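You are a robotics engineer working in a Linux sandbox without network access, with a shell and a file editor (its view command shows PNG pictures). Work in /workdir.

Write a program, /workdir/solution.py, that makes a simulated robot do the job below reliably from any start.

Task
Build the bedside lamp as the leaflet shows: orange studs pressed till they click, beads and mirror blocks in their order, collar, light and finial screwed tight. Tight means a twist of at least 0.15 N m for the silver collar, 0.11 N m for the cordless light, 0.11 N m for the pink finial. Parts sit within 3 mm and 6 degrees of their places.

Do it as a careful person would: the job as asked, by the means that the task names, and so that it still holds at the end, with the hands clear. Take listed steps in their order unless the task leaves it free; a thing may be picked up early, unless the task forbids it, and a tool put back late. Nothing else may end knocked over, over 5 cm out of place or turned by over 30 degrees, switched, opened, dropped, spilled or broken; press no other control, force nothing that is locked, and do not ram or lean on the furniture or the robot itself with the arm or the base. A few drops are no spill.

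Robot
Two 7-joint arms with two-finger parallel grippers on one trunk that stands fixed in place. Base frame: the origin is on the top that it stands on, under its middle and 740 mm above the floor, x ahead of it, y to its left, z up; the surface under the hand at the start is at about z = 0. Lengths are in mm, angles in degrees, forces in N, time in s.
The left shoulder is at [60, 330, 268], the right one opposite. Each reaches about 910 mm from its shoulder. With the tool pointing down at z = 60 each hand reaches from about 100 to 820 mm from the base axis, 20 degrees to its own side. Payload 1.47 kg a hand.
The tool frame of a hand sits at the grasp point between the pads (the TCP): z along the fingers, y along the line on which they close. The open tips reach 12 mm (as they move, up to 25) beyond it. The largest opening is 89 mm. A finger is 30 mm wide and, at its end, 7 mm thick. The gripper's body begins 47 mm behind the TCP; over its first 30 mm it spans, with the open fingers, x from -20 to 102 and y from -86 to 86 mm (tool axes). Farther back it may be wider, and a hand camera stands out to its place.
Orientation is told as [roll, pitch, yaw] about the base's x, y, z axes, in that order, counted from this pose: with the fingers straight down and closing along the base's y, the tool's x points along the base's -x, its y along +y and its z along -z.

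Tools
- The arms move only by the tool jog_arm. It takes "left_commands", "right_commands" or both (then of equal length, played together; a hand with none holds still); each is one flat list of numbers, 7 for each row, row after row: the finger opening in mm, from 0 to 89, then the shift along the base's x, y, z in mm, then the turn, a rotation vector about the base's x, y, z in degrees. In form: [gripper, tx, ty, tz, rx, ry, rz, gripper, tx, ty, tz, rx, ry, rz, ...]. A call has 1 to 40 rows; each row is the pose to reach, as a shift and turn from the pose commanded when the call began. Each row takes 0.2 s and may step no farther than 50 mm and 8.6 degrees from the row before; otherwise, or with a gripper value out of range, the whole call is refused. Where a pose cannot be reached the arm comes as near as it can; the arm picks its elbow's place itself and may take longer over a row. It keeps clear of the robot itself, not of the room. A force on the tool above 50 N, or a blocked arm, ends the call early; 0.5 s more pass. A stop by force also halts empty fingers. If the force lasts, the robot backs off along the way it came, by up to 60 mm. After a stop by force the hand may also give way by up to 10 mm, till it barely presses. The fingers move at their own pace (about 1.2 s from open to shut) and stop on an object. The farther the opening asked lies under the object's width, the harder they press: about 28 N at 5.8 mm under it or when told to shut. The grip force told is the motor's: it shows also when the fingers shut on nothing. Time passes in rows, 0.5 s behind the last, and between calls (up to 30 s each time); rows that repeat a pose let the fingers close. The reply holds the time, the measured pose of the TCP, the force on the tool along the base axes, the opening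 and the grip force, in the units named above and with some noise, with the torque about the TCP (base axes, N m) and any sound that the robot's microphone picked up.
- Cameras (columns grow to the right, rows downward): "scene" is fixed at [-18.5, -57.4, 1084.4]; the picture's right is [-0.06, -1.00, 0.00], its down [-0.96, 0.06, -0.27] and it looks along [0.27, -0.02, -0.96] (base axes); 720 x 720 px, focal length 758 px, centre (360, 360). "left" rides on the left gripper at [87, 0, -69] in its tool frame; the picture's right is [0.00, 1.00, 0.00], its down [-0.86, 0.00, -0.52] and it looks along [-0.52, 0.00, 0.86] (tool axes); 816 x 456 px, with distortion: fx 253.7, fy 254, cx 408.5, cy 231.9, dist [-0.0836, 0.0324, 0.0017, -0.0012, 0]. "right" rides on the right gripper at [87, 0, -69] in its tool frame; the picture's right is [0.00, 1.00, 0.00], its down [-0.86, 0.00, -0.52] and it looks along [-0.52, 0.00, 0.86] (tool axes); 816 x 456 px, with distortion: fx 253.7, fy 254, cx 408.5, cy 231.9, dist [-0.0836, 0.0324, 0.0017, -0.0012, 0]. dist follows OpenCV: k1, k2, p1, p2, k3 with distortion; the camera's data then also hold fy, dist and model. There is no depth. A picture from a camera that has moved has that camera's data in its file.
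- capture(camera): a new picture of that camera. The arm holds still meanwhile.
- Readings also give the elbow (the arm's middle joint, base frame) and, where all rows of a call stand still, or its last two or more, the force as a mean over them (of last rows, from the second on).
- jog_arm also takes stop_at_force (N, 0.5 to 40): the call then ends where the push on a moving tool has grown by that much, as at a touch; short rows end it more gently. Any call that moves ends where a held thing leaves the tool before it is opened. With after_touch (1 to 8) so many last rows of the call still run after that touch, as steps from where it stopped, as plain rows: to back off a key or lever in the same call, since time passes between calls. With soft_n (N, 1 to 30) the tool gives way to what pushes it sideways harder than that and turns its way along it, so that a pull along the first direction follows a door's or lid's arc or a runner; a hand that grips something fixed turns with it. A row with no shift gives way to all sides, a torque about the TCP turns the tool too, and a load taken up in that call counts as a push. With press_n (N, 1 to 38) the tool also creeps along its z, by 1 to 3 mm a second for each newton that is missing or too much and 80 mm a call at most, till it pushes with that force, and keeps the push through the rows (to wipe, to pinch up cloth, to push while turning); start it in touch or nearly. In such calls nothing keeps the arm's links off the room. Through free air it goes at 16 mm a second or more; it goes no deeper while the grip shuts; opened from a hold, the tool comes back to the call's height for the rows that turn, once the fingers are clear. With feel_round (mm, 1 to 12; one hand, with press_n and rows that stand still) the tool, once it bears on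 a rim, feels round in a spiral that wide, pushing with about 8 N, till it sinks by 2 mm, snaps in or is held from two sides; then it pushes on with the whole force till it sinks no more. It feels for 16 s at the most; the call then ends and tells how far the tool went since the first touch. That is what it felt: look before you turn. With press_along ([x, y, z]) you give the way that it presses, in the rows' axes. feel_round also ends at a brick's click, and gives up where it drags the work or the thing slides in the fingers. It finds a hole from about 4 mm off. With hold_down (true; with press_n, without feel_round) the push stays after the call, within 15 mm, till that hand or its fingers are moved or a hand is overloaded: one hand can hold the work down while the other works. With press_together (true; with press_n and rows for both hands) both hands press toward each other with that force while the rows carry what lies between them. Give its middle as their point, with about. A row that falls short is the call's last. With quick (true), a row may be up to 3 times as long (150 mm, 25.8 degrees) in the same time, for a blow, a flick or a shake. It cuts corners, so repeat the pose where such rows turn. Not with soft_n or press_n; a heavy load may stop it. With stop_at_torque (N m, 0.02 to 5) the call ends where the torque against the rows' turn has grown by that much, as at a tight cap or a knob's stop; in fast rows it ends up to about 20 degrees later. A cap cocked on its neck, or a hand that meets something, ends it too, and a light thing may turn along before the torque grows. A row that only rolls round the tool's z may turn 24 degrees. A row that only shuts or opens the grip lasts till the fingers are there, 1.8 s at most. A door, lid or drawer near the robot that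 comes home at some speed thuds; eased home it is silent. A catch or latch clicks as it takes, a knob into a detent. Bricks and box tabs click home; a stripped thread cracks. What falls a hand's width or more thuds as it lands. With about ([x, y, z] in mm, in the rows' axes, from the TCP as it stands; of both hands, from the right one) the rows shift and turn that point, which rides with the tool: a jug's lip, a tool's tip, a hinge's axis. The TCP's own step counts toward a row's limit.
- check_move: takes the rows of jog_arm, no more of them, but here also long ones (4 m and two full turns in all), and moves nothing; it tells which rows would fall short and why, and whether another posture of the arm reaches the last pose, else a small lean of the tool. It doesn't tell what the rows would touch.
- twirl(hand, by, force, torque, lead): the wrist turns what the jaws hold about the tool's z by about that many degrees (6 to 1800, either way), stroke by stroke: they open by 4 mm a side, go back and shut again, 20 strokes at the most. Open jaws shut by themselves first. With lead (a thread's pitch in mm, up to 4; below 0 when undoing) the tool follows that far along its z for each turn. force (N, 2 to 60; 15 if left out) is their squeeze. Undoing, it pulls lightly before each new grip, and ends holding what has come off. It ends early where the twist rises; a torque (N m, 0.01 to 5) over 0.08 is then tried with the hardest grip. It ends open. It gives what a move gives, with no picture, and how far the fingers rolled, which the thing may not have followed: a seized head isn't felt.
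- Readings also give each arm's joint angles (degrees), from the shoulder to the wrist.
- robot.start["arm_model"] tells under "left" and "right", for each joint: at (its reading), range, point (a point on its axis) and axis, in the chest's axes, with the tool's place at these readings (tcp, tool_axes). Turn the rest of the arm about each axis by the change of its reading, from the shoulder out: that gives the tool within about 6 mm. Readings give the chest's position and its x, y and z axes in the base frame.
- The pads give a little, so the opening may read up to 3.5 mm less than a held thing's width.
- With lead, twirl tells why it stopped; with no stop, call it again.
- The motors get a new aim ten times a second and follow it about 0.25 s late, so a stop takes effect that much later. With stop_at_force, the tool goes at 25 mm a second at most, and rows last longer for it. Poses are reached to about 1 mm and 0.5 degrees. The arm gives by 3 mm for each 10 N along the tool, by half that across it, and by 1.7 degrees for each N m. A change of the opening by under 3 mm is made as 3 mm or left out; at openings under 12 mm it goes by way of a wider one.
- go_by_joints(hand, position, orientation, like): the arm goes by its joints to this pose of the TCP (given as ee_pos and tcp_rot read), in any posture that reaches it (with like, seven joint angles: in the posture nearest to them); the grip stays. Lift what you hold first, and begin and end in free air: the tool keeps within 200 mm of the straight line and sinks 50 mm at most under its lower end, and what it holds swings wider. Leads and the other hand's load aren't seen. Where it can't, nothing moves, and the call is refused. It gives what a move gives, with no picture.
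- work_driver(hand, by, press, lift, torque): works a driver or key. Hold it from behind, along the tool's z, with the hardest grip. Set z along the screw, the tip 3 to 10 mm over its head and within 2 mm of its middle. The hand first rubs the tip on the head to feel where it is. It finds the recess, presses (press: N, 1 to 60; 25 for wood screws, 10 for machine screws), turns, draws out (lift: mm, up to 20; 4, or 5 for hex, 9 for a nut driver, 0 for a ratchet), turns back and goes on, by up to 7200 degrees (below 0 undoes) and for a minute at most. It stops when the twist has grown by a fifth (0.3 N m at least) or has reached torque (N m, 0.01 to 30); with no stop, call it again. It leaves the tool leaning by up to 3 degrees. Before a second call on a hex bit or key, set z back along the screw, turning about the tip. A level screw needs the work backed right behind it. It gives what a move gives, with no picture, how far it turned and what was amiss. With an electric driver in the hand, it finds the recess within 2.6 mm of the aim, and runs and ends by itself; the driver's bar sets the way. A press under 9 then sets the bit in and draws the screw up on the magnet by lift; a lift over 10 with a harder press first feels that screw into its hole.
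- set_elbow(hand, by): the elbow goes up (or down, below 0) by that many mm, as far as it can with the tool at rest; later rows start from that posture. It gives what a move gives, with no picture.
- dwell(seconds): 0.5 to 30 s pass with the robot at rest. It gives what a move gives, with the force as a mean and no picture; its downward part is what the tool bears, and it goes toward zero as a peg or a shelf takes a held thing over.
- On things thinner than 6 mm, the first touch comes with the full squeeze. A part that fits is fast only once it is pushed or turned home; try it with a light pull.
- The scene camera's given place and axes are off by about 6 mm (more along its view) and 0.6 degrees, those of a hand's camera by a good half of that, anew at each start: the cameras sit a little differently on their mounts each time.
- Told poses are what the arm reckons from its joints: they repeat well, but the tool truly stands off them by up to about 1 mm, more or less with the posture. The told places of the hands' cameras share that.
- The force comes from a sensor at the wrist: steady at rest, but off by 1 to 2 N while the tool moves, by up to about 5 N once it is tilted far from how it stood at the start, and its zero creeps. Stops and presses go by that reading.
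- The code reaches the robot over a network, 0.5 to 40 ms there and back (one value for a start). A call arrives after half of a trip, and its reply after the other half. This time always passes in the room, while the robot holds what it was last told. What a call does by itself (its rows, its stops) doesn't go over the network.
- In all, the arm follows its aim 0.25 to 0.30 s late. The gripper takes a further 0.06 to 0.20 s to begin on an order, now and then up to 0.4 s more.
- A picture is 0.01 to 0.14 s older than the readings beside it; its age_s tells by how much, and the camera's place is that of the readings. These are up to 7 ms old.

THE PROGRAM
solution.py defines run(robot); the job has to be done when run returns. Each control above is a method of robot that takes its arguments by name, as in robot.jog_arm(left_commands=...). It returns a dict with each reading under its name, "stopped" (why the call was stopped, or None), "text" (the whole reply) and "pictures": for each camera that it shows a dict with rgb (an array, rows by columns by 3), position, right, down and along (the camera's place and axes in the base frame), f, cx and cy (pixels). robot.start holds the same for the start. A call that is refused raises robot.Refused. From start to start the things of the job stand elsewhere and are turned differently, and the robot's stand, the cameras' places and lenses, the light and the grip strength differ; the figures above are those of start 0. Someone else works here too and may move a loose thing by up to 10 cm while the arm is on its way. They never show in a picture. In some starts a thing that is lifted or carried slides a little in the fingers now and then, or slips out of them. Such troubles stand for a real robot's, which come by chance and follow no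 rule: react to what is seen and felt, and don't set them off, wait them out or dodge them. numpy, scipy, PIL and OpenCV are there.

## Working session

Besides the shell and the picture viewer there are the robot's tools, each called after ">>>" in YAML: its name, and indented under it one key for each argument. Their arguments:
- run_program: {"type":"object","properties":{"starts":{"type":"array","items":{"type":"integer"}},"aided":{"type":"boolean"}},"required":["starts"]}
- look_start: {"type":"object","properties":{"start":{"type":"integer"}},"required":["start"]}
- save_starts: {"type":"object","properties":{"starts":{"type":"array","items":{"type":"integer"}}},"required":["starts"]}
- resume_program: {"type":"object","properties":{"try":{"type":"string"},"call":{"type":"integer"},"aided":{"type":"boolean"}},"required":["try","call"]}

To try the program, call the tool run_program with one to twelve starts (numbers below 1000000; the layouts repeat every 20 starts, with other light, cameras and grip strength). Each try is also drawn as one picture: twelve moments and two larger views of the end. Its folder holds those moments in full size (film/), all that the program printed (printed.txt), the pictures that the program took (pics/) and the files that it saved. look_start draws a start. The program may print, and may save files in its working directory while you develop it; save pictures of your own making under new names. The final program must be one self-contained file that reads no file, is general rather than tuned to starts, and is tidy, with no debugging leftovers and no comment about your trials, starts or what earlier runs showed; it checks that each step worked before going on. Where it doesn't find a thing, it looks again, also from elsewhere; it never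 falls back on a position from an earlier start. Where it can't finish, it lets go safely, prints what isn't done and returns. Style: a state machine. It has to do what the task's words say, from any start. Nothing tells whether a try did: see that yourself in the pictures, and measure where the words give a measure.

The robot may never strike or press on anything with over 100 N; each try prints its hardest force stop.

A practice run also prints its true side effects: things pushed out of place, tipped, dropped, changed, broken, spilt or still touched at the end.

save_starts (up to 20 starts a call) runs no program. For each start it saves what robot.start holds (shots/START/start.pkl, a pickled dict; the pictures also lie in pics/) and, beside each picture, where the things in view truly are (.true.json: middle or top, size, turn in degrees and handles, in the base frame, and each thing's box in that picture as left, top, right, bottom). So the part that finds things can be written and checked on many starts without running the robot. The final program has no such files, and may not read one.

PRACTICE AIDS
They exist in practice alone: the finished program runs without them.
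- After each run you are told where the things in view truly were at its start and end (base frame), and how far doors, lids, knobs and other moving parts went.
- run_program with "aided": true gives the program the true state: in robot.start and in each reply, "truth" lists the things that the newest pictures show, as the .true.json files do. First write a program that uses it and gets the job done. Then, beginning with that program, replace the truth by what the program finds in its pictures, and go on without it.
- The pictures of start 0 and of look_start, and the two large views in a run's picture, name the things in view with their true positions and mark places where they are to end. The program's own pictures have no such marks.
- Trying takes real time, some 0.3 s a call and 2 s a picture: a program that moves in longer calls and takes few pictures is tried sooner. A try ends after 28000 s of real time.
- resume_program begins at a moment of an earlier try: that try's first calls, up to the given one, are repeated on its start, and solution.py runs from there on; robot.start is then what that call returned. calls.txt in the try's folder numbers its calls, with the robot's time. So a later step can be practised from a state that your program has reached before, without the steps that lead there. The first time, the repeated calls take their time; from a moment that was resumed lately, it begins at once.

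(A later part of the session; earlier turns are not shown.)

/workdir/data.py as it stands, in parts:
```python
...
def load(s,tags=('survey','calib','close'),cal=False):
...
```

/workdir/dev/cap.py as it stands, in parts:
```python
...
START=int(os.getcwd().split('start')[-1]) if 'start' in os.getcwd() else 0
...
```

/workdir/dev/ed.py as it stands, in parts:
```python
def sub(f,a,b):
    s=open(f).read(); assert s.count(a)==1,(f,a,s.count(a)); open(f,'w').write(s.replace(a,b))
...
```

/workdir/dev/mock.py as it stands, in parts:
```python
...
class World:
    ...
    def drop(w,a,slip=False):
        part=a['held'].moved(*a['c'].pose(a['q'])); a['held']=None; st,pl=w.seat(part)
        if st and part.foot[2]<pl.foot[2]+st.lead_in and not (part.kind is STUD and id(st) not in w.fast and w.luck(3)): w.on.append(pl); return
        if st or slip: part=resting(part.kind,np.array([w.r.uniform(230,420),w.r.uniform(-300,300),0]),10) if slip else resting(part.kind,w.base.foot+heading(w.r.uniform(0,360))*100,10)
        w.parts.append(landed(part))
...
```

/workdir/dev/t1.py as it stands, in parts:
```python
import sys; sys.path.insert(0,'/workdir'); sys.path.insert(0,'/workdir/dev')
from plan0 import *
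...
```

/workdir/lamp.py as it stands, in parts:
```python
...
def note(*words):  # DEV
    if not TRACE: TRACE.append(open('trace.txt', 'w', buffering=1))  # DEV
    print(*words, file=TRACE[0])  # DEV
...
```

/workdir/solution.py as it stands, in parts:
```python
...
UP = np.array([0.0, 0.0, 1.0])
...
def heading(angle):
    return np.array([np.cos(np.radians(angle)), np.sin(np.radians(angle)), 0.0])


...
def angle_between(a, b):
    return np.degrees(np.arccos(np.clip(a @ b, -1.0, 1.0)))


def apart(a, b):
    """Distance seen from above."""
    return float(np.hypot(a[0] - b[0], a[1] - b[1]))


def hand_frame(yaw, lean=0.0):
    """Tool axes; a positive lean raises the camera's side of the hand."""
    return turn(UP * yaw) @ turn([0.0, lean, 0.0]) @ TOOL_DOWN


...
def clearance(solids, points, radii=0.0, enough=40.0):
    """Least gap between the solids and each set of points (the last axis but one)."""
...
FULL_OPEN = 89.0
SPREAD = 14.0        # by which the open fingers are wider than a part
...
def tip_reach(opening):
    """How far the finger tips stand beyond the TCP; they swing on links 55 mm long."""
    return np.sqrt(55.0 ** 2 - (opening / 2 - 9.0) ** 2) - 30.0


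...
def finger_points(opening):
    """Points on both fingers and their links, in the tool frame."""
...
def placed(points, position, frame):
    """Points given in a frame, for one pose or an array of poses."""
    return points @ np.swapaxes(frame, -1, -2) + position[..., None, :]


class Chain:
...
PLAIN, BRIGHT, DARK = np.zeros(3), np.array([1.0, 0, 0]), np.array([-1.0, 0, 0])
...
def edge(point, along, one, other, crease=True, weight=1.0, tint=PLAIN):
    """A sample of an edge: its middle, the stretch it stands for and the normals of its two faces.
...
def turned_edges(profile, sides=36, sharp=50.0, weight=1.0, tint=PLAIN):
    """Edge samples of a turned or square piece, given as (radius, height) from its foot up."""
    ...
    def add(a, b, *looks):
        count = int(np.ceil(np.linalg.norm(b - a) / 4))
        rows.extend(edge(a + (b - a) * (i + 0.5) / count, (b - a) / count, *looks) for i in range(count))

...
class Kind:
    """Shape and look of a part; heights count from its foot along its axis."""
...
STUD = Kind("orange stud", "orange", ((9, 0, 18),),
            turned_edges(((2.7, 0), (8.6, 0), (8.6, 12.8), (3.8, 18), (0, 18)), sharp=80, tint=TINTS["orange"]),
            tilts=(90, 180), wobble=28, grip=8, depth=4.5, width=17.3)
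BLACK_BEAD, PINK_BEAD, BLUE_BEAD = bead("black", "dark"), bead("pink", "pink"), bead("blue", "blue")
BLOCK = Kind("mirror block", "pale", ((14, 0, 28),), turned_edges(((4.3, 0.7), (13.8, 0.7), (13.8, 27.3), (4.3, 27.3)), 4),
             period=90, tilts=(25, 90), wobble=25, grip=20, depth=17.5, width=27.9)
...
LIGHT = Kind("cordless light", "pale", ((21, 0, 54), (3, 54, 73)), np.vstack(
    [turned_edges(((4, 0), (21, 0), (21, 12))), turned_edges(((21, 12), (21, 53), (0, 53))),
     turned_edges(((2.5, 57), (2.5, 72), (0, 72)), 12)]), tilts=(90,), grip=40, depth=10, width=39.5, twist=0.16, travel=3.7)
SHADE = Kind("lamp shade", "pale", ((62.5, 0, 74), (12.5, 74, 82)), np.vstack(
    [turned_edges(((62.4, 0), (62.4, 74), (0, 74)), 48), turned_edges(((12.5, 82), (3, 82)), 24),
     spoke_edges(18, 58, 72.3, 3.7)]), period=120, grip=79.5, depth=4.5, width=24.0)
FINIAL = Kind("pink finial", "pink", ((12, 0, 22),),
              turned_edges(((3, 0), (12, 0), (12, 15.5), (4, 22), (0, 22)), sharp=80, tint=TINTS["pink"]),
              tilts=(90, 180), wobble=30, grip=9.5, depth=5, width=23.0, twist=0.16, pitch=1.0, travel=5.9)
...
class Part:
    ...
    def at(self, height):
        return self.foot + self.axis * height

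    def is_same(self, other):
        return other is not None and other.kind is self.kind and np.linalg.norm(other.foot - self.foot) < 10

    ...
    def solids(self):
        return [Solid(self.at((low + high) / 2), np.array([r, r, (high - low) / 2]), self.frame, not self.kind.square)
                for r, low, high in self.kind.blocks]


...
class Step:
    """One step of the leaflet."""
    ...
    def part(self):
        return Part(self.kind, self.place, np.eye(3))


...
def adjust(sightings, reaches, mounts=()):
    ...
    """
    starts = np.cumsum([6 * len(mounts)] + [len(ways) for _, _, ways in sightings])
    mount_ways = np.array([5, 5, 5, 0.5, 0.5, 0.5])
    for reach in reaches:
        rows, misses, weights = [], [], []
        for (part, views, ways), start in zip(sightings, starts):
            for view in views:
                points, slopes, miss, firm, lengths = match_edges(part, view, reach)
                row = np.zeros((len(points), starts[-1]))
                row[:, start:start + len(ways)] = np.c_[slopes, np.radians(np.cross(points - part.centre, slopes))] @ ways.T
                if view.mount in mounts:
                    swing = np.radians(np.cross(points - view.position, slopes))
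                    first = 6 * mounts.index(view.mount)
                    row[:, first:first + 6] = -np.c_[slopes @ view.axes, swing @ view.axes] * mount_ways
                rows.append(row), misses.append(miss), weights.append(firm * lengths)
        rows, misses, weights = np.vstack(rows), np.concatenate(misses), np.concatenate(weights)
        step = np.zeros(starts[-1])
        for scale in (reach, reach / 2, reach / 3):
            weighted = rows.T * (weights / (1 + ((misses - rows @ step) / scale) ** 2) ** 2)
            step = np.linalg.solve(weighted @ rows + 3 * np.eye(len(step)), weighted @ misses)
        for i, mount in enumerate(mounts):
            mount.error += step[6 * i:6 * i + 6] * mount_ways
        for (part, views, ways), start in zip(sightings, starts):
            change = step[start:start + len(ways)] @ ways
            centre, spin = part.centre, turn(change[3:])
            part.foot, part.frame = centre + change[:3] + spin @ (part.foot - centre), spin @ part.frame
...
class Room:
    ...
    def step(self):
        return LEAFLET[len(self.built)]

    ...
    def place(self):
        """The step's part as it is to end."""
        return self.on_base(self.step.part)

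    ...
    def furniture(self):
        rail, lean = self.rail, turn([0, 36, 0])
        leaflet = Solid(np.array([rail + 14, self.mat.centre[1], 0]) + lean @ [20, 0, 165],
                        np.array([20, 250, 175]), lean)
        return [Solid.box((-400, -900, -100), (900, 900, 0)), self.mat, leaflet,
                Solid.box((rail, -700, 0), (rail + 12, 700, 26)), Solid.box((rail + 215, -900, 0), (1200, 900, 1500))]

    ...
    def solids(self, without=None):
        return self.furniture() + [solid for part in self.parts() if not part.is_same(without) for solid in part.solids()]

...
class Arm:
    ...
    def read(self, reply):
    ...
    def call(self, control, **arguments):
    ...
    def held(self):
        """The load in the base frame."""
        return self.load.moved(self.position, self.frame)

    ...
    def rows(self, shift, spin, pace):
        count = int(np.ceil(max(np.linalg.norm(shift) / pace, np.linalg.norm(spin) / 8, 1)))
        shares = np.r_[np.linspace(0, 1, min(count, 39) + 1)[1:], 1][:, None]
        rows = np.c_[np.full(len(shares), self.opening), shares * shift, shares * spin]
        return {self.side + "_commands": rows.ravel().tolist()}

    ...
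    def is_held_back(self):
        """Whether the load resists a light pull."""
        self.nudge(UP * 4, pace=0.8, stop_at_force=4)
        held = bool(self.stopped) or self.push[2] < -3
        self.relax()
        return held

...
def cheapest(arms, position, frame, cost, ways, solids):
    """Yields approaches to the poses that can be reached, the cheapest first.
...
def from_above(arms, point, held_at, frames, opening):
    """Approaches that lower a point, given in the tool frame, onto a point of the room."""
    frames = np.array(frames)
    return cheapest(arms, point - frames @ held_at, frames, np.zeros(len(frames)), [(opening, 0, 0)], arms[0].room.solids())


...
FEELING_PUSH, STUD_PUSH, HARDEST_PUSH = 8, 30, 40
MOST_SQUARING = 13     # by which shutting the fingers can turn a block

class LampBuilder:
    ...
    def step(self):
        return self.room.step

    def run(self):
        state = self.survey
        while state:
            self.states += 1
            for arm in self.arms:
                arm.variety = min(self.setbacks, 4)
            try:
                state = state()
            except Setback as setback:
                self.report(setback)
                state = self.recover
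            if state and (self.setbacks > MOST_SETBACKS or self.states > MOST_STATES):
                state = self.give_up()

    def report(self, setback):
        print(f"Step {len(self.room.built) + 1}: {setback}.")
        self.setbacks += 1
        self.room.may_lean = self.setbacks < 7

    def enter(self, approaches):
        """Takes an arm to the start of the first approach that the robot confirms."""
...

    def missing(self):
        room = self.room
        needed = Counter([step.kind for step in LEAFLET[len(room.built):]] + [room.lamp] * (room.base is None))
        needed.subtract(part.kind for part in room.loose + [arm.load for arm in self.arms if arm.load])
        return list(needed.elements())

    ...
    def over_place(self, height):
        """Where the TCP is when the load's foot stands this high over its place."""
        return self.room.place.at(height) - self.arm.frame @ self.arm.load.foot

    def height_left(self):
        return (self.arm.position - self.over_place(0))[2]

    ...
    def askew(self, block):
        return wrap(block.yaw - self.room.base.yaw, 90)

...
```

```bash
cd /workdir && cat src/h_builder.py | tail -n +281; cat src/z_dev.py; cat dev/cap.py; cat build.py
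```

```text
        return self.choose

    # Fitting a part to the lamp

    def sight_lamp(self, view):
        """Brings the lamp's place up to date, by its base or, under the shade, by its top part."""
        room, whole = self.room, self.step.kind not in (SHADE, FINIAL)
        mark = room.on_base(Part(room.lamp, np.zeros(3), np.eye(3)) if whole else room.built[-1])
        before, fits = mark.foot, []
        for angle in (0, 8, -8, 16, -16) if whole else (0,):
            if all(fit.score < SURE_SCORE for fit in fits):
                fits.append(slide(Part(mark.kind, before, turn(UP * angle) @ mark.frame), [view], 6.0))
                adjust([(fits[-1], [view], SLIDING)], (3, 2, 2))
                rate(fits[-1], [view])
        mark = max(fits, key=lambda fit: fit.score)
        audit('lamp', mark, [view], (mark.foot - before).round(1), len(fits))  # DEV
        if mark.score < LEAST_SCORE + 0.03 * (mark is not fits[0]):
            return False
        room.base.foot = room.base.foot + mark.foot - before
        if whole:
            room.base.frame = mark.frame
        return True

    def lose_lamp(self):
        self.arm.rise()
        self.room.base, self.room.last_seen = None, self.room.base.foot
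        raise Setback("the lamp is not where it was")

    def over_place(self, height):
        """Where the TCP is when the load's foot stands this high over its place."""
        return self.room.place.at(height) - self.arm.frame @ self.arm.load.foot

    def height_left(self):
        return (self.arm.position - self.over_place(0))[2]

    def carry(self):
        """Brings the load right over its pin or post, watching both."""
        arm, step = self.arm, self.step
        approach = self.enter(fittings(arm))
        last, sighted = step.lead_in + 8, False
        for height in (last + 22, last) if self.height_left() > last + 40 else (last,):
            view = arm.look()
            seen = self.sight_load(view)
            if (np.linalg.norm(seen.foot - arm.load.foot) > 2.5 + self.setbacks / 4
                    or seen.score < 0.45 * arm.load.score and self.setbacks < 2):
                self.report(f"the {step.kind.name} has slid in the fingers")
                return self.set_down
            if step.kind is not SHADE:
                view.cover(arm.held.points())
            sighted |= self.sight_lamp(view)
            if not sighted:
                self.lose_lamp()
            arm.move(self.over_place(height), approach.frame, stop_at_force=8)
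        return self.set_stud if step.kind is STUD else self.start_thread if step.kind.twist else self.slide_on

    def set_stud(self):
        """Feels the stud onto its pin and presses as hard as the grip allows."""
        arm = self.arm
        self.room.clicks = 0
        arm.feel_down(STUD_PUSH, 3)
        note('    left %.1f off %.1f' % (self.height_left(), apart(arm.position, self.over_place(0))))  # DEV
        if not self.room.clicks and (self.height_left() > 4.5 or apart(arm.position, self.over_place(0)) > 5):
            raise Setback("the stud did not find its pin")
        return self.let_go

    def press_stud(self):
        """Presses on a stud that has not clicked, with the shut fingers."""
        frames = [hand_frame(yaw) for yaw in range(0, 360, 15)]
        approach = self.enter(from_above(self.arms, self.room.place.at(STUD.height + 2), UP * tip_reach(0.0), frames, 0.0))
        arm, touch = self.arm, approach.position - UP * 2
        arm.set_opening(0)
        arm.move(touch + UP * 14, approach.frame)
        arm.jog(touch - UP * 4, pace=1.5, stop_at_force=4)
        note('    touch %.1f' % (arm.position - touch)[2])  # DEV
        if not arm.stopped:
            self.room.unchecked = False
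            raise Setback("the stud is not on its pin")
        arm.press_for_click(HARDEST_PUSH)
        arm.rise(8)
        arm.set_opening(STUD.width + SPREAD)
        if not self.room.clicks:
            self.report("the stud did not click")
        return self.check

    def slide_on(self):
        """Feels the load onto the post, and lowers it as far as the hand can follow."""
        arm, step = self.arm, self.step
        lowest = 0 if self.room.lean else max(MAT_TOP + POST_TOP - POST_IN_HAND - self.over_place(0)[2], 0)
        for _ in range(5):
            arm.jog(arm.position + UP * (lowest - self.height_left()), pace=1.5, stop_at_force=4)
            touch = self.height_left()
            if touch > lowest + 4:
                arm.feel_down(FEELING_PUSH, 4)
            note('    left %.1f lowest %.1f' % (self.height_left(), lowest))  # DEV
            if self.height_left() < lowest + 4:
                break
            if self.height_left() > max(touch - 3, step.lead_in - 8):
                raise Setback(f"the {step.kind.name} did not slide on")
        self.home = not step.kind.square or self.height_left() < 4
        return self.let_go

    def start_thread(self):
        """Sets the load on its thread; once that has caught, the load stands low and resists a pull."""
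        arm, kind = self.arm, self.step.kind
        arm.jog(self.over_place(0), pace=1.2, stop_at_force=5)
        note('    left %.1f' % self.height_left())  # DEV
        if self.height_left() > kind.travel + 0.9:
            arm.feel_down(FEELING_PUSH, 3)
            note('    left %.1f' % self.height_left())  # DEV
            if self.height_left() > kind.travel + 0.9 and not arm.is_held_back():
                raise Setback(f"the {kind.name} did not find its thread")
        return self.screw

    def screw(self):
        """Turns the part down its thread till the twist has risen to what holds it tight."""
        arm, kind, seat = self.arm, self.step.kind, self.over_place(0)[2]
        arm.relax()
        self.room.unchecked, arm.load, arm.opening = True, None, kind.width + SPREAD
        height = arm.position[2]
        for _ in range(5):
            arm.call("twirl", hand=arm.side, by=720, force=25, torque=kind.twist, lead=kind.pitch * float(height > seat))
            note('    rolled', arm.reply.get('fingers rolled'), arm.reply.get('strokes'))  # DEV
            advance = kind.pitch * arm.rolled / 360
            self.thread_left, height = self.thread_left - advance, max(height - advance, seat)
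            if "torque asked" in (arm.stopped or ""):
                self.home, self.thread_left = self.thread_left < 0.7, 0.0
            if arm.stopped:
                break
            if abs(height - arm.position[2]) > 1.5:
                arm.nudge(UP * (height - arm.position[2]), stop_at_force=5)
        if not self.home:
            self.report(f"the {kind.name} may not be tight yet")
        arm.set_opening(kind.width + SPREAD)
        return self.check

    def let_go(self):
        self.room.unchecked = True
        self.part = self.arm.release()
        return self.check

    def check(self):
        """Looks, from up to three sides, whether the step's part sits in its place."""
        room, kind, arm = self.room, self.step.kind, self.arm
        views, sighted, part = [], False, None
        while len(views) < 3 and not part:
            if views or room.lean or apart(arm.position, room.place.foot) > 30:
                views.append(self.look_at(room.place.at(kind.height * 0.8), 90, views, room.place))
            else:
                arm.rise(50 if kind is STUD else np.inf)
                views.append(arm.look())
            sighted = sighted or self.sight_lamp(views[-1])
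            part = room.locate_fitted(views)
        if not (part or sighted):
            self.lose_lamp()
        if not (part or self.searched):
            self.searched, room.last_seen = True, room.place.foot
            self.report(f"the {kind.name} does not show in its place")
            return self.search
        released, self.part = self.part, part or room.place
        if kind.square and self.home and self.setbacks < 10 and (abs(self.askew(released)) > 2.5 or abs(self.askew(self.part)) > 10):
            self.home = False
            self.report(f"the {kind.name} stands askew")
        if not (room.clicks if kind is STUD else self.home):
            return self.press_stud if kind is STUD and self.setbacks % 3 < 2 else self.take_hold
        room.built.append(Part(kind, self.step.place, room.base.frame.T @ self.part.frame))
        self.begin_step()
        return self.choose

    def askew(self, block):
        return wrap(block.yaw - self.room.base.yaw, 90)

    def take_hold(self):
        """Grips the part where it should sit: to feel it there, to turn a block square or to try a snap or thread."""
        room, kind = self.room, self.step.kind
        correction = np.clip(self.askew(self.part), -MOST_SQUARING, MOST_SQUARING) * kind.square
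        place = Part(kind, room.place.at(kind.travel), turn(-UP * correction) @ self.part.frame)
        approach = self.hover(grip for grip in grips(self.arms, place) if not (kind is STUD or kind.twist)
                              or can_fit(place.seen_from(grip.position, grip.frame), room))
        if not self.close_on(place, approach.position, approach.frame):
            room.unchecked = False
            raise Setback(f"the {kind.name} is not on the lamp")
        if kind.twist:
            return self.screw
        if kind is STUD:
            room.clicks = 1      # if it holds and does not pop, it has clicked unheard
            return self.let_go if self.arm.is_held_back() and room.clicks else self.set_stud
        self.home = True
        return self.let_go

    # Setbacks and the end

    def sits_on_lamp(self):
        """Whether the load is on its pin, post or thread, where the hand must not pull at it."""
        arm, step = self.arm, self.step
        return (self.room.base and arm.load.kind is step.kind and apart(arm.position, self.over_place(0)) < 6
                and self.height_left() < step.lead_in + 4 and (self.height_left() < step.lead_in - 6 or arm.is_held_back()))

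    def recover(self):
        """Gets the hand free and up, and starts over on the step."""
        room, arm = self.room, self.arm
        if arm.load and self.sits_on_lamp():
            return self.let_go
        if room.base and room.last_seen is not None and apart(room.last_seen, room.place.foot) < 12:
            room.unchecked = True
        arm.stand()
        arm.rise()
        return self.choose if room.base or room.loose or room.built or arm.load else self.survey

    def finish(self):
        for self.arm in self.arms:
            self.arm.park()
        print("The lamp is built.")

    def give_up(self):
        """Lets go of what is held, takes the hands away and tells what is left to do."""
        for self.arm in self.arms:
            with suppress(Setback):
                if self.arm.load and self.sits_on_lamp():
                    self.let_go()
                elif self.arm.load:
                    self.set_down()
            with suppress(Setback):
                self.arm.park()
        left = [step.kind.name for step in LEAFLET[len(self.room.built):]]
        print("Not done:", ", ".join(left or ["taking the hands clear"]) + ".")


def run(robot):
    LampBuilder(robot).run()
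    dump()  # DEV
import sys, pickle, time, traceback  # DEV
np.set_printoptions(precision=1, suppress=True, linewidth=200)  # DEV
TRACE, LOG, T0 = [], [], time.time()  # DEV
def note(*words):  # DEV
    if not TRACE: TRACE.append(open('trace.txt', 'w', buffering=1))  # DEV
    print(*words, file=TRACE[0])  # DEV
def trace(arm, control, arguments):  # DEV
    extra = {k: v for k, v in arguments.items() if not k.endswith('commands') and k not in ('hand', 'position', 'orientation', 'like')}  # DEV
    rpy = Rotation.from_matrix(arm.frame @ TOOL_DOWN).as_euler('xyz', degrees=True)  # DEV
    note('      .', arm.side[0], control[:5], extra or '', np.round(arm.position, 1), np.round(rpy).astype(int), 'F', np.round(arm.force).astype(int), 'w', arm.width, np.round(arm.joints).astype(int) if control[0] == 'g' else '', (arm.stopped or '')[:130].replace('stopped in row', 'row'), arm.reply.get('heard') or '', [l.split(':')[1] for l in arm.reply['text'].splitlines() if 'first touch:' in l] or '')  # DEV
def record(arm, view, reply):  # DEV
    view.truth, view.number = reply.get('truth') or [], len(LOG)  # DEV
    pic = dict(reply['pictures'][arm.side]); pic['rgb'] = cv2.imencode('.png', pic['rgb'], [cv2.IMWRITE_PNG_COMPRESSION, 3])[1]  # DEV
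    pose = lambda p: (p.kind.name, p.foot.copy(), p.frame.copy()) if p else None  # DEV
    entry = dict(tag=sys._getframe(2).f_code.co_name, side=arm.side, pic=pic, position=arm.position, frame=arm.frame, width=arm.width, truth=view.truth, load=pose(arm.load), mount=(arm.mount.place, arm.mount.axes, arm.mount.error.copy()), base=pose(arm.room.base), built=len(arm.room.built), loose=[pose(p) for p in arm.room.loose])  # DEV
    LOG.append(0); pickle.dump(entry, open('views.pks', 'ab'))  # DEV
def truth_of(part, views):  # DEV
    things = [t for v in views for t in v.truth if t['name'].split()[-1] == part.kind.name.split()[-1] and t['name'][:3] == part.kind.name[:3]]  # DEV
    return min(things[::-1], key=lambda t: round(np.linalg.norm(t['centre'] - part.at(part.kind.height / 2)))) if things else None  # DEV
def audit(tag, part, views, *more):  # DEV
    t = truth_of(part, views)  # DEV
    against = ('err', part.at(part.kind.height / 2) - t['centre'], 'true tilt', t['tilt'], 'yaw', t['yaw'], t['foot_top_z']) if t else ()  # DEV
    note('   ', tag, '#%d' % views[-1].number, part.kind.name, part.foot, 'tilt %d yaw %d score %.2f' % (part.tilt, part.yaw, part.score), *more, *against)  # DEV
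def in_hand(arm, view, part):  # DEV
    held = arm.held; t = truth_of(held, [view])  # DEV
    off = (t['centre'] - held.at(held.kind.height / 2)) @ arm.frame if t else None  # DEV
    note('    in hand #%d' % view.number, part.kind.name, 'score %.2f -> %.2f' % (held.score, part.score), 'seen', ((part.foot - held.foot) @ arm.frame)[:2], 'true', off, 'tilt', t and (t['tilt'], round(held.tilt)))  # DEV
def dump():  # DEV
    print('real time', round(time.time() - T0), 'pictures', len(LOG))  # DEV
import os
START=int(os.getcwd().split('start')[-1]) if 'start' in os.getcwd() else 0
MOST_SETBACKS=10
_choose=LampBuilder.choose
def choose(self):
    if time.time()-T0>CAP and len(self.room.built)<15: print('TIME CAP'); return self.give_up
    return _choose(self)
LampBuilder.choose=choose
CAP=8500
DROPS=dict({62:{1:'b',4:'b',5:'a',11:'c',13:'a'},63:{2:'c',7:'c',12:'a',14:'c'},64:{6:'c',10:'b',12:'c',13:'b'},65:{0:'a',8:'a',9:'b',11:'b',14:'b'}}.get(START,{}))
SPIN={61:{5:40},68:{7:-32},72:{5:20}}.get(START,{})
_fittings=fittings
def fittings(arm):
    n=len(arm.room.built)
    if n in SPIN:
        load,place=arm.load,arm.room.place
        yaws=place.yaw+SPIN[n]-bearing(TOOL_DOWN@load.frame[:,0])+np.arange(0,360,90)
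        return upright_poses([arm],[place.at(arm.room.step.lead_in)-hand_frame(y)@load.foot for y in yaws],yaws,load.kind.width+SPREAD)
    return _fittings(arm)
def drop(arm,shift):
    note('DROP',arm.load.kind.name,arm.position,shift)
    rows=np.array([[arm.load.kind.width+10 if i<3 else 0,*(shift*min(i+1,4)/4),0,0,0] for i in range(9)])
    arm.robot.jog_arm(**{arm.side+'_commands':rows.ravel().tolist()}); arm.stand(); arm.stand()
    t=arm.robot.capture(camera='scene')
    arm.stand()
_travel=Arm.travel
def travel(self,goal):
    how=DROPS.pop(len(self.room.built),None) if self.load and self.load.kind is self.room.step.kind and apart(self.chain.pose(goal)[0],self.room.place.foot)<12 else None
    if how=='a': self.rise(); drop(self,np.zeros(3))
    if how=='b':
        self.rise(); way=(self.chain.pose(goal)[0]-self.position)*[1,1,0]; drop(self,unit(way)*min(120,np.linalg.norm(way)/2))
    _travel(self,goal)
    if how=='c': drop(self,np.zeros(3))
Arm.travel=travel
import sys,glob
final='final' in sys.argv
extra=[a for a in sys.argv[1:] if a.endswith('.py')]
files=sorted(glob.glob('/workdir/src/*.py'))
out=''.join(open(f).read() for f in files)
if final: out=''.join(l for l in out.splitlines(True) if not l.rstrip().endswith('# DEV')).rstrip()+'\n'
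open('/workdir/lamp.py','w').write(out) if not final else None
for f in extra: out+='\n'+open(f).read()
if 'lib' not in sys.argv: open('/workdir/solution.py','w').write(out)
print(out.count('\n'),'lines')
```

```bash
cd /workdir && cat dev/ed.py; for f in src/[a-h]*.py; do grep -v "# DEV$" $f | awk -v f=$f 'length>120 {print f": "$0}'; done
```

```text
def sub(f,a,b):
    s=open(f).read(); assert s.count(a)==1,(f,a,s.count(a)); open(f,'w').write(s.replace(a,b))
G,B,K,V,R,A,P,H=['/workdir/src/'+n+'.py' for n in 'a_geometry b_robot c_kit d_vision e_room f_arm g_plans h_builder'.split()]
src/c_kit.py:                 add(left[i], right[i], below, above, below is above or angle_between(below, above) > sharp, weight, tint)
src/c_kit.py:     return np.array([edge(middle + heading(angle) * radius, heading(angle - 90) * radius * np.pi / 6, UP, UP, True, weight, BRIGHT)
src/c_kit.py:                      for angle in (0, 120, 240) for r in np.arange(inner, outer, 4) for side in (-width / 2, width / 2)])
src/c_kit.py:     return Kind(colour + " bead", look, ((16.5, 0, 13),), edges, tilts=(28, 90), wobble=40, grip=6.5, depth=4.5, width=31.5)
src/c_kit.py: BLOCK = Kind("mirror block", "pale", ((14, 0, 28),), turned_edges(((4.3, 0.7), (13.8, 0.7), (13.8, 27.3), (4.3, 27.3)), 4),
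src/c_kit.py:      turned_edges(((2.5, 57), (2.5, 72), (0, 72)), 12)]), tilts=(90,), grip=40, depth=10, width=39.5, twist=0.16, travel=3.7)
src/c_kit.py: STACK = ((BLACK_BEAD, 22, 0), (BLOCK, 35, 35), (PINK_BEAD, 63, 35), (BLOCK, 76, 35), (BLUE_BEAD, 104, 0), (BLOCK, 117, 0),
src/c_kit.py:            + [Step(COLLAR, UP * 158, 9), Step(LIGHT, UP * 174.6, 7.5), Step(SHADE, UP * 158.6, 17), Step(FINIAL, UP * 240.6, 7)])
src/d_vision.py:                 row[:, start:start + len(ways)] = np.c_[slopes, np.radians(np.cross(points - part.centre, slopes))] @ ways.T
src/e_room.py:         return self.furniture() + [solid for part in self.parts() if not part.is_same(without) for solid in part.solids()]
src/e_room.py:             guesses = [slide(resting(kind, spot, floor, tilt, angle), views, span) for floor in floors for angle in angles]
src/g_plans.py:     return cheapest(arms, point - frames @ held_at, frames, np.zeros(len(frames)), [(opening, 0, 0)], arms[0].room.solids())
src/g_plans.py:     yield from cheapest(arms, position, frame, cost, [(FULL_OPEN, 1, 0)], solids + (subject.solids() if subject else []))
src/g_plans.py:         cost += 1.5 * (clearance(others, placed(finger_points(kind.width + SPREAD), position + miss, frame), enough=2.0) < 0)
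src/g_plans.py:     low, high = room.mat.centre - room.mat.half + 35 + load.kind.radius, room.mat.centre + room.mat.half - 50 - load.kind.radius
src/h_builder.py:         return all(part.kind is not self.step.kind for part in self.room.loose + [arm.load for arm in self.arms if arm.load])
src/h_builder.py:             parts = [part for part in room.loose if part.kind is FINIAL and apart(part.foot, room.base.foot) < 140] or parts
src/h_builder.py:                 if all(other.evidence < 0.7 * best.evidence for other in others if angle_between(other.axis, best.axis) > 20):
src/h_builder.py:         approach = self.enter(from_above(self.arms, self.room.place.at(STUD.height + 2), UP * tip_reach(0.0), frames, 0.0))
src/h_builder.py:             arm.call("twirl", hand=arm.side, by=720, force=25, torque=kind.twist, lead=kind.pitch * float(height > seat))
src/h_builder.py:         if kind.square and self.home and self.setbacks < 10 and (abs(self.askew(released)) > 2.5 or abs(self.askew(self.part)) > 10):
src/h_builder.py:                 and self.height_left() < step.lead_in + 4 and (self.height_left() < step.lead_in - 6 or arm.is_held_back()))
```

```bash
cd /workdir && rm -rf src_v5 && cp -r src src_v5 && cat > dev/edit6.py <<'EOF'
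import sys; sys.path.insert(0,'/workdir/dev')
from ed import *
sub(K,'''                add(left[i], right[i], below, above, below is above or angle_between(below, above) > sharp, weight, tint)
''','''                crease = below is above or angle_between(below, above) > sharp
                add(left[i], right[i], below, above, crease, weight, tint)
''')
sub(K,'''    return np.array([edge(middle + heading(angle) * radius, heading(angle - 90) * radius * np.pi / 6, UP, UP, True, weight, BRIGHT)
                     for angle in range(0, 360, 30)])
''','''    stretch = radius * np.pi / 6
    return np.array([edge(middle + heading(angle) * radius, heading(angle - 90) * stretch, UP, UP, True, weight, BRIGHT)
                     for angle in range(0, 360, 30)])
''')
sub(K,'''                     for angle in (0, 120, 240) for r in np.arange(inner, outer, 4) for side in (-width / 2, width / 2)])
''','''                     for angle, r, side in product((0, 120, 240), np.arange(inner, outer, 4), (-width / 2, width / 2))])
''')
sub(K,'''    return Kind(colour + " bead", look, ((16.5, 0, 13),), edges, tilts=(28, 90), wobble=40, grip=6.5, depth=4.5, width=31.5)
''','''    return Kind(colour + " bead", look, ((16.5, 0, 13),), edges,
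                tilts=(28, 90), wobble=40, grip=6.5, depth=4.5, width=31.5)
''')
sub(K,'''((14, 0, 28),), turned_edges(((4.3, 0.7)''','''((14, 0, 28),),
             turned_edges(((4.3, 0.7)''')
sub(K,'''(0, 72)), 12)]), tilts=(90,), grip=40''','''(0, 72)), 12)]),
    tilts=(90,), grip=40''')
sub(K,'''STACK = ((BLACK_BEAD, 22, 0), (BLOCK, 35, 35), (PINK_BEAD, 63, 35), (BLOCK, 76, 35), (BLUE_BEAD, 104, 0), (BLOCK, 117, 0),
         (BLACK_BEAD, 145, 0))''','''STACK = ((BLACK_BEAD, 22, 0), (BLOCK, 35, 35), (PINK_BEAD, 63, 35), (BLOCK, 76, 35),
         (BLUE_BEAD, 104, 0), (BLOCK, 117, 0), (BLACK_BEAD, 145, 0))''')
sub(K,'''Step(LIGHT, UP * 174.6, 7.5), Step(SHADE''','''Step(LIGHT, UP * 174.6, 7.5),
              Step(SHADE''')
sub(V,'''                row = np.zeros((len(points), starts[-1]))
                row[:, start:start + len(ways)] = np.c_[slopes, np.radians(np.cross(points - part.centre, slopes))] @ ways.T
''','''                row = np.zeros((len(points), starts[-1]))
                swing = np.radians(np.cross(points - part.centre, slopes))
                row[:, start:start + len(ways)] = np.c_[slopes, swing] @ ways.T
''')
sub(V,'''                rows.append(row), misses.append(miss), weights.append(firm * lengths)
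''','''                rows.append(row)
                misses.append(miss)
                weights.append(firm * lengths)
''')
sub(R,'''        return self.furniture() + [solid for part in self.parts() if not part.is_same(without) for solid in part.solids()]
''','''        parts = [part for part in self.parts() if not part.is_same(without)]
        return self.furniture() + [solid for part in parts for solid in part.solids()]
''')
sub(R,'''views, span) for floor in floors for angle in angles]''','''views, span)
                       for floor, angle in product(floors, angles)]''')
sub(P,'''    frames = np.array(frames)
    return cheapest(arms, point - frames @ held_at, frames, np.zeros(len(frames)), [(opening, 0, 0)], arms[0].room.solids())
''','''    frames, solids = np.array(frames), arms[0].room.solids()
    return cheapest(arms, point - frames @ held_at, frames, np.zeros(len(frames)), [(opening, 0, 0)], solids)
''')
sub(P,'''    yield from cheapest(arms, position, frame, cost, [(FULL_OPEN, 1, 0)], solids + (subject.solids() if subject else []))
''','''    in_the_way = solids + (subject.solids() if subject else [])
    yield from cheapest(arms, position, frame, cost, [(FULL_OPEN, 1, 0)], in_the_way)
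''')
sub(P,'''        cost += 1.5 * (clearance(others, placed(finger_points(kind.width + SPREAD), position + miss, frame), enough=2.0) < 0)
''','''        fingers = placed(finger_points(kind.width + SPREAD), position + miss, frame)
        cost += 1.5 * (clearance(others, fingers, enough=2.0) < 0)
''')
sub(P,'''    low, high = room.mat.centre - room.mat.half + 35 + load.kind.radius, room.mat.centre + room.mat.half - 50 - load.kind.radius
''','''    inner = room.mat.half - load.kind.radius
    low, high = room.mat.centre - inner + 35, room.mat.centre + inner - 50
''')
sub(H,'''        return all(part.kind is not self.step.kind for part in self.room.loose + [arm.load for arm in self.arms if arm.load])
''','''        return all(part.kind is not self.step.kind for part in self.at_hand())
''')
sub(H,'''    def missing(self):
''','''    def at_hand(self):
        """The parts that lie loose or are held."""
        return self.room.loose + [arm.load for arm in self.arms if arm.load]

    def missing(self):
''')
sub(H,'''        needed.subtract(part.kind for part in room.loose + [arm.load for arm in self.arms if arm.load])
''','''        needed.subtract(part.kind for part in self.at_hand())
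''')
sub(H,'''            parts = [part for part in room.loose if part.kind is FINIAL and apart(part.foot, room.base.foot) < 140] or parts
''','''            overhung = [part for part in room.loose if part.kind is FINIAL and apart(part.foot, room.base.foot) < 140]
            parts = overhung or parts
''')
sub(H,'''                if all(other.evidence < 0.7 * best.evidence for other in others if angle_between(other.axis, best.axis) > 20):
''','''                rivals = [other for other in others if angle_between(other.axis, best.axis) > 20]
                if all(rival.evidence < 0.7 * best.evidence for rival in rivals):
''')
sub(H,'''        frames = [hand_frame(yaw) for yaw in range(0, 360, 15)]
        approach = self.enter(from_above(self.arms, self.room.place.at(STUD.height + 2), UP * tip_reach(0.0), frames, 0.0))
''','''        frames, over_stud = [hand_frame(yaw) for yaw in range(0, 360, 15)], self.room.place.at(STUD.height + 2)
        approach = self.enter(from_above(self.arms, over_stud, UP * tip_reach(0.0), frames, 0.0))
''')
sub(H,'''            arm.call("twirl", hand=arm.side, by=720, force=25, torque=kind.twist, lead=kind.pitch * float(height > seat))
''','''            lead = kind.pitch if height > seat else 0.0
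            arm.call("twirl", hand=arm.side, by=720, force=25, torque=kind.twist, lead=lead)
''')
sub(H,'''        if kind.square and self.home and self.setbacks < 10 and (abs(self.askew(released)) > 2.5 or abs(self.askew(self.part)) > 10):
''','''        askew = kind.square and (abs(self.askew(released)) > 2.5 or abs(self.askew(self.part)) > 10)
        if askew and self.home and self.setbacks < 10:
''')
sub(H,'''        arm, step = self.arm, self.step
        return (self.room.base and arm.load.kind is step.kind and apart(arm.position, self.over_place(0)) < 6
                and self.height_left() < step.lead_in + 4 and (self.height_left() < step.lead_in - 6 or arm.is_held_back()))
''','''        arm, step = self.arm, self.step
        if self.room.base is None or arm.load.kind is not step.kind or apart(arm.position, self.over_place(0)) >= 6:
            return False
        sunk = step.lead_in - self.height_left()
        return sunk > 6 or sunk > -4 and arm.is_held_back()
''')
sub(H,'''            except Setback as setback:
                self.report(setback)
                state = self.recover
            except Exception: note('CRASH', traceback.format_exc()); print('CRASH'); self.setbacks += 3; state = self.recover  # DEV
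''','''            except TROUBLES as setback:
                isinstance(setback, Setback) or note('CRASH', traceback.format_exc())  # DEV
                self.report(setback)
                state = self.recover
''')
sub(H,'''MOST_SQUARING = 13 ''','''TROUBLES = (Setback, ArithmeticError, AttributeError, LookupError, TypeError, ValueError, cv2.error)
MOST_SQUARING = 13 ''')
s=open(H).read().replace('suppress(Setback)','suppress(*TROUBLES)'); open(H,'w').write(s)
EOF
python3 dev/edit6.py && python3 build.py final && awk 'length>120' solution.py; python3 lint.py solution.py | head -40; python3 -c "import numpy as np; print(np.linalg.LinAlgError.__mro__)"; python3 -m pyflakes solution.py 2>&1 | head
```

```text
1826 lines
unused local oval body_points
unused local shoulder links
unused local elbow links
unused local wrist links
unused local flange links
unused local side genexpr
unused local side genexpr
unused local middle dot_edges
unused local weight dot_edges
unused local stretch dot_edges
unused local height spoke_edges
undefined self top
undefined part top
unused local without solids
unused local solids best_views
unused local span locate
unused local around forget_moved
unused local around search
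unused local lying grip_yaws
unused local robot __init__
unused local yaw overview
unused local lean overview
unused local large find_missing
unused local known search
unused globals {'run', 'lamp_shape'}
unused attrs set()
unknown attrs set()
long lines []
(<class 'numpy.linalg.LinAlgError'>, <class 'ValueError'>, <class 'Exception'>, <class 'BaseException'>, <class 'object'>)
python3.13: No module named pyflakes
```

```bash
cd /workdir && python3 - <<'EOF'
s=open('dev/cap.py').read()
a=s.index("DROPS=dict("); b=s.index("def drop(arm")
s=s[:a]+"DROPS=dict({90:{13:'c'},91:{14:'c'}}.get(START,{}))\n"+s[b:]
s=s.replace("MOST_SETBACKS=10\n","")
open('dev/cap.py','w').write(s)
EOF
export OMP_NUM_THREADS=1 OPENBLAS_NUM_THREADS=1; python3 build.py lib && sed -n 1,200p dev/mock.py | head -30; (timeout 500 python3 dev/mock.py 0 4 > /tmp/m4.txt 2>&1 & timeout 500 python3 dev/mock.py 0 10 > /tmp/m10.txt 2>&1; wait); tail -5 /tmp/m4.txt /tmp/m10.txt
```

```text
1886 lines
"""Kinematic mock with truth-based vision: exercises the state machine's branches."""
import sys; sys.path.insert(0,'/workdir'); sys.path.insert(0,'/workdir/dev')
import os,collections
from plan0 import *
import lamp
class Refused(Exception): pass
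class World:
    Refused=Refused
    def __init__(w,s,p):
        b=setup(s); w.start=pickle.load(open(f'/workdir/shots/{s}/start.pkl','rb')); w.start.setdefault('time',0); w.p=p; w.r=np.random.default_rng(s+int(os.environ.get('SEED',0)))
        w.mat,w.base,w.parts=b.room.mat,b.room.base,b.room.loose; w.on=[]; w.fast=set()
        have=collections.Counter(q.kind for q in w.parts)
        for i,k in enumerate((collections.Counter(st.kind for st in LEAFLET)-have).elements()): w.parts.append(resting(k,np.array([260+40*i,-200.,0]),10))
        w.A={a.side:dict(c=a.chain,q=a.joints.copy(),w=88.8,held=None,F=np.zeros(3),deep=0) for a in b.arms}; w.heard=None; w.t=0
    def luck(w,f=1): return w.r.random()<w.p*f
    def things(w):
        return w.parts+w.on+[w.base]+[a['held'].moved(*a['c'].pose(a['q'])) for a in w.A.values() if a['held']]
    def true(w,part,within):
        T=[t for t in w.things() if t.kind.name==part.kind.name and np.linalg.norm(t.centre-part.centre)<within]
        return min(T,key=lambda t:np.linalg.norm(t.centre-part.centre)) if T else None
    def reply(w,stop=None):
        w.t+=1; r=dict(stopped=stop,text='',time=w.t,heard=w.heard); w.heard=None
        for s,a in w.A.items():
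            p,f=a['c'].pose(a['q']); r.update({s+'_ee_pos':p,s+'_tcp_rot':Rotation.from_matrix(f@TOOL_DOWN).as_euler('xyz',degrees=True),s+'_joint angles':a['q'],s+'_contact_force':a['F'],s+'_grip_width':a['w']})
        return r
    def goto(w,a,p,f):
        p0,f0=a['c'].pose(a['q']); v=turn_between(f0,f)
        for s in np.linspace(0,1,5)[1:]: a['q']=a['c'].follow(a['q'][None],(p0+(p-p0)*s)[None],(turn(v*s)@f0)[None],5)[0][0]
    def seat(w,part):
        for st in LEAFLET:tail: option used in invalid context -- 5
```

```bash
cd /workdir && tail -n 4 /tmp/m4.txt; tail -n 4 /tmp/m10.txt; python3 build.py dev/cap.py
```

```text
Step 13: the cordless light may not be tight yet.
Step 15: the pink finial may not be tight yet.
The lamp is built.
on 15 fast 7 calls 440 78s
Step 13: the cordless light may not be tight yet.
Step 15: the pink finial may not be tight yet.
The lamp is built.
on 15 fast 7 calls 521 122s
1911 lines
```

```bash
cd /workdir && grep -n "def twirl" -A14 dev/mock.py; cat /tmp/m4.txt
```

```text
81:    def twirl(w,hand,by,force,torque,lead):
82-        a=w.A[hand]; stop=None
83-        if a['held']: w.drop(a); a['w']+=14
84-        elif not w.luck(3):
85-            stop='the twist at the wrist rose to the torque asked for'; w.fast.add(id(LEAFLET[len(w.on)-1]))
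86-        return w.reply(stop)
87-    def check_move(w,**k): return dict(text='no' if w.luck() else 'every row is in reach')
88-    def capture(w,camera): return dict(pictures={camera:None})
89-class FakeView:
90-    def __init__(v,pic,mount,fingers,opening): v.fingers=fingers; v.position=fingers.foot+fingers.frame@LENS; v.number=0; v.truth=[]
91-    def cover(v,p): pass
92-    def shows(v,p): return True
93-def install(w):
94-    def rate(part,views): part.score=0.6 if w.true(part,5) and not w.luck() else 0.05; part.evidence=part.score; return part
95-    def slide(part,views,span):
===== 4 /tmp/mock8926
Step 12: the silver collar may not be tight yet.
Step 13: the cordless light may not be tight yet.
Step 15: the pink finial may not be tight yet.
The lamp is built.
on 15 fast 7 calls 440 78s
```

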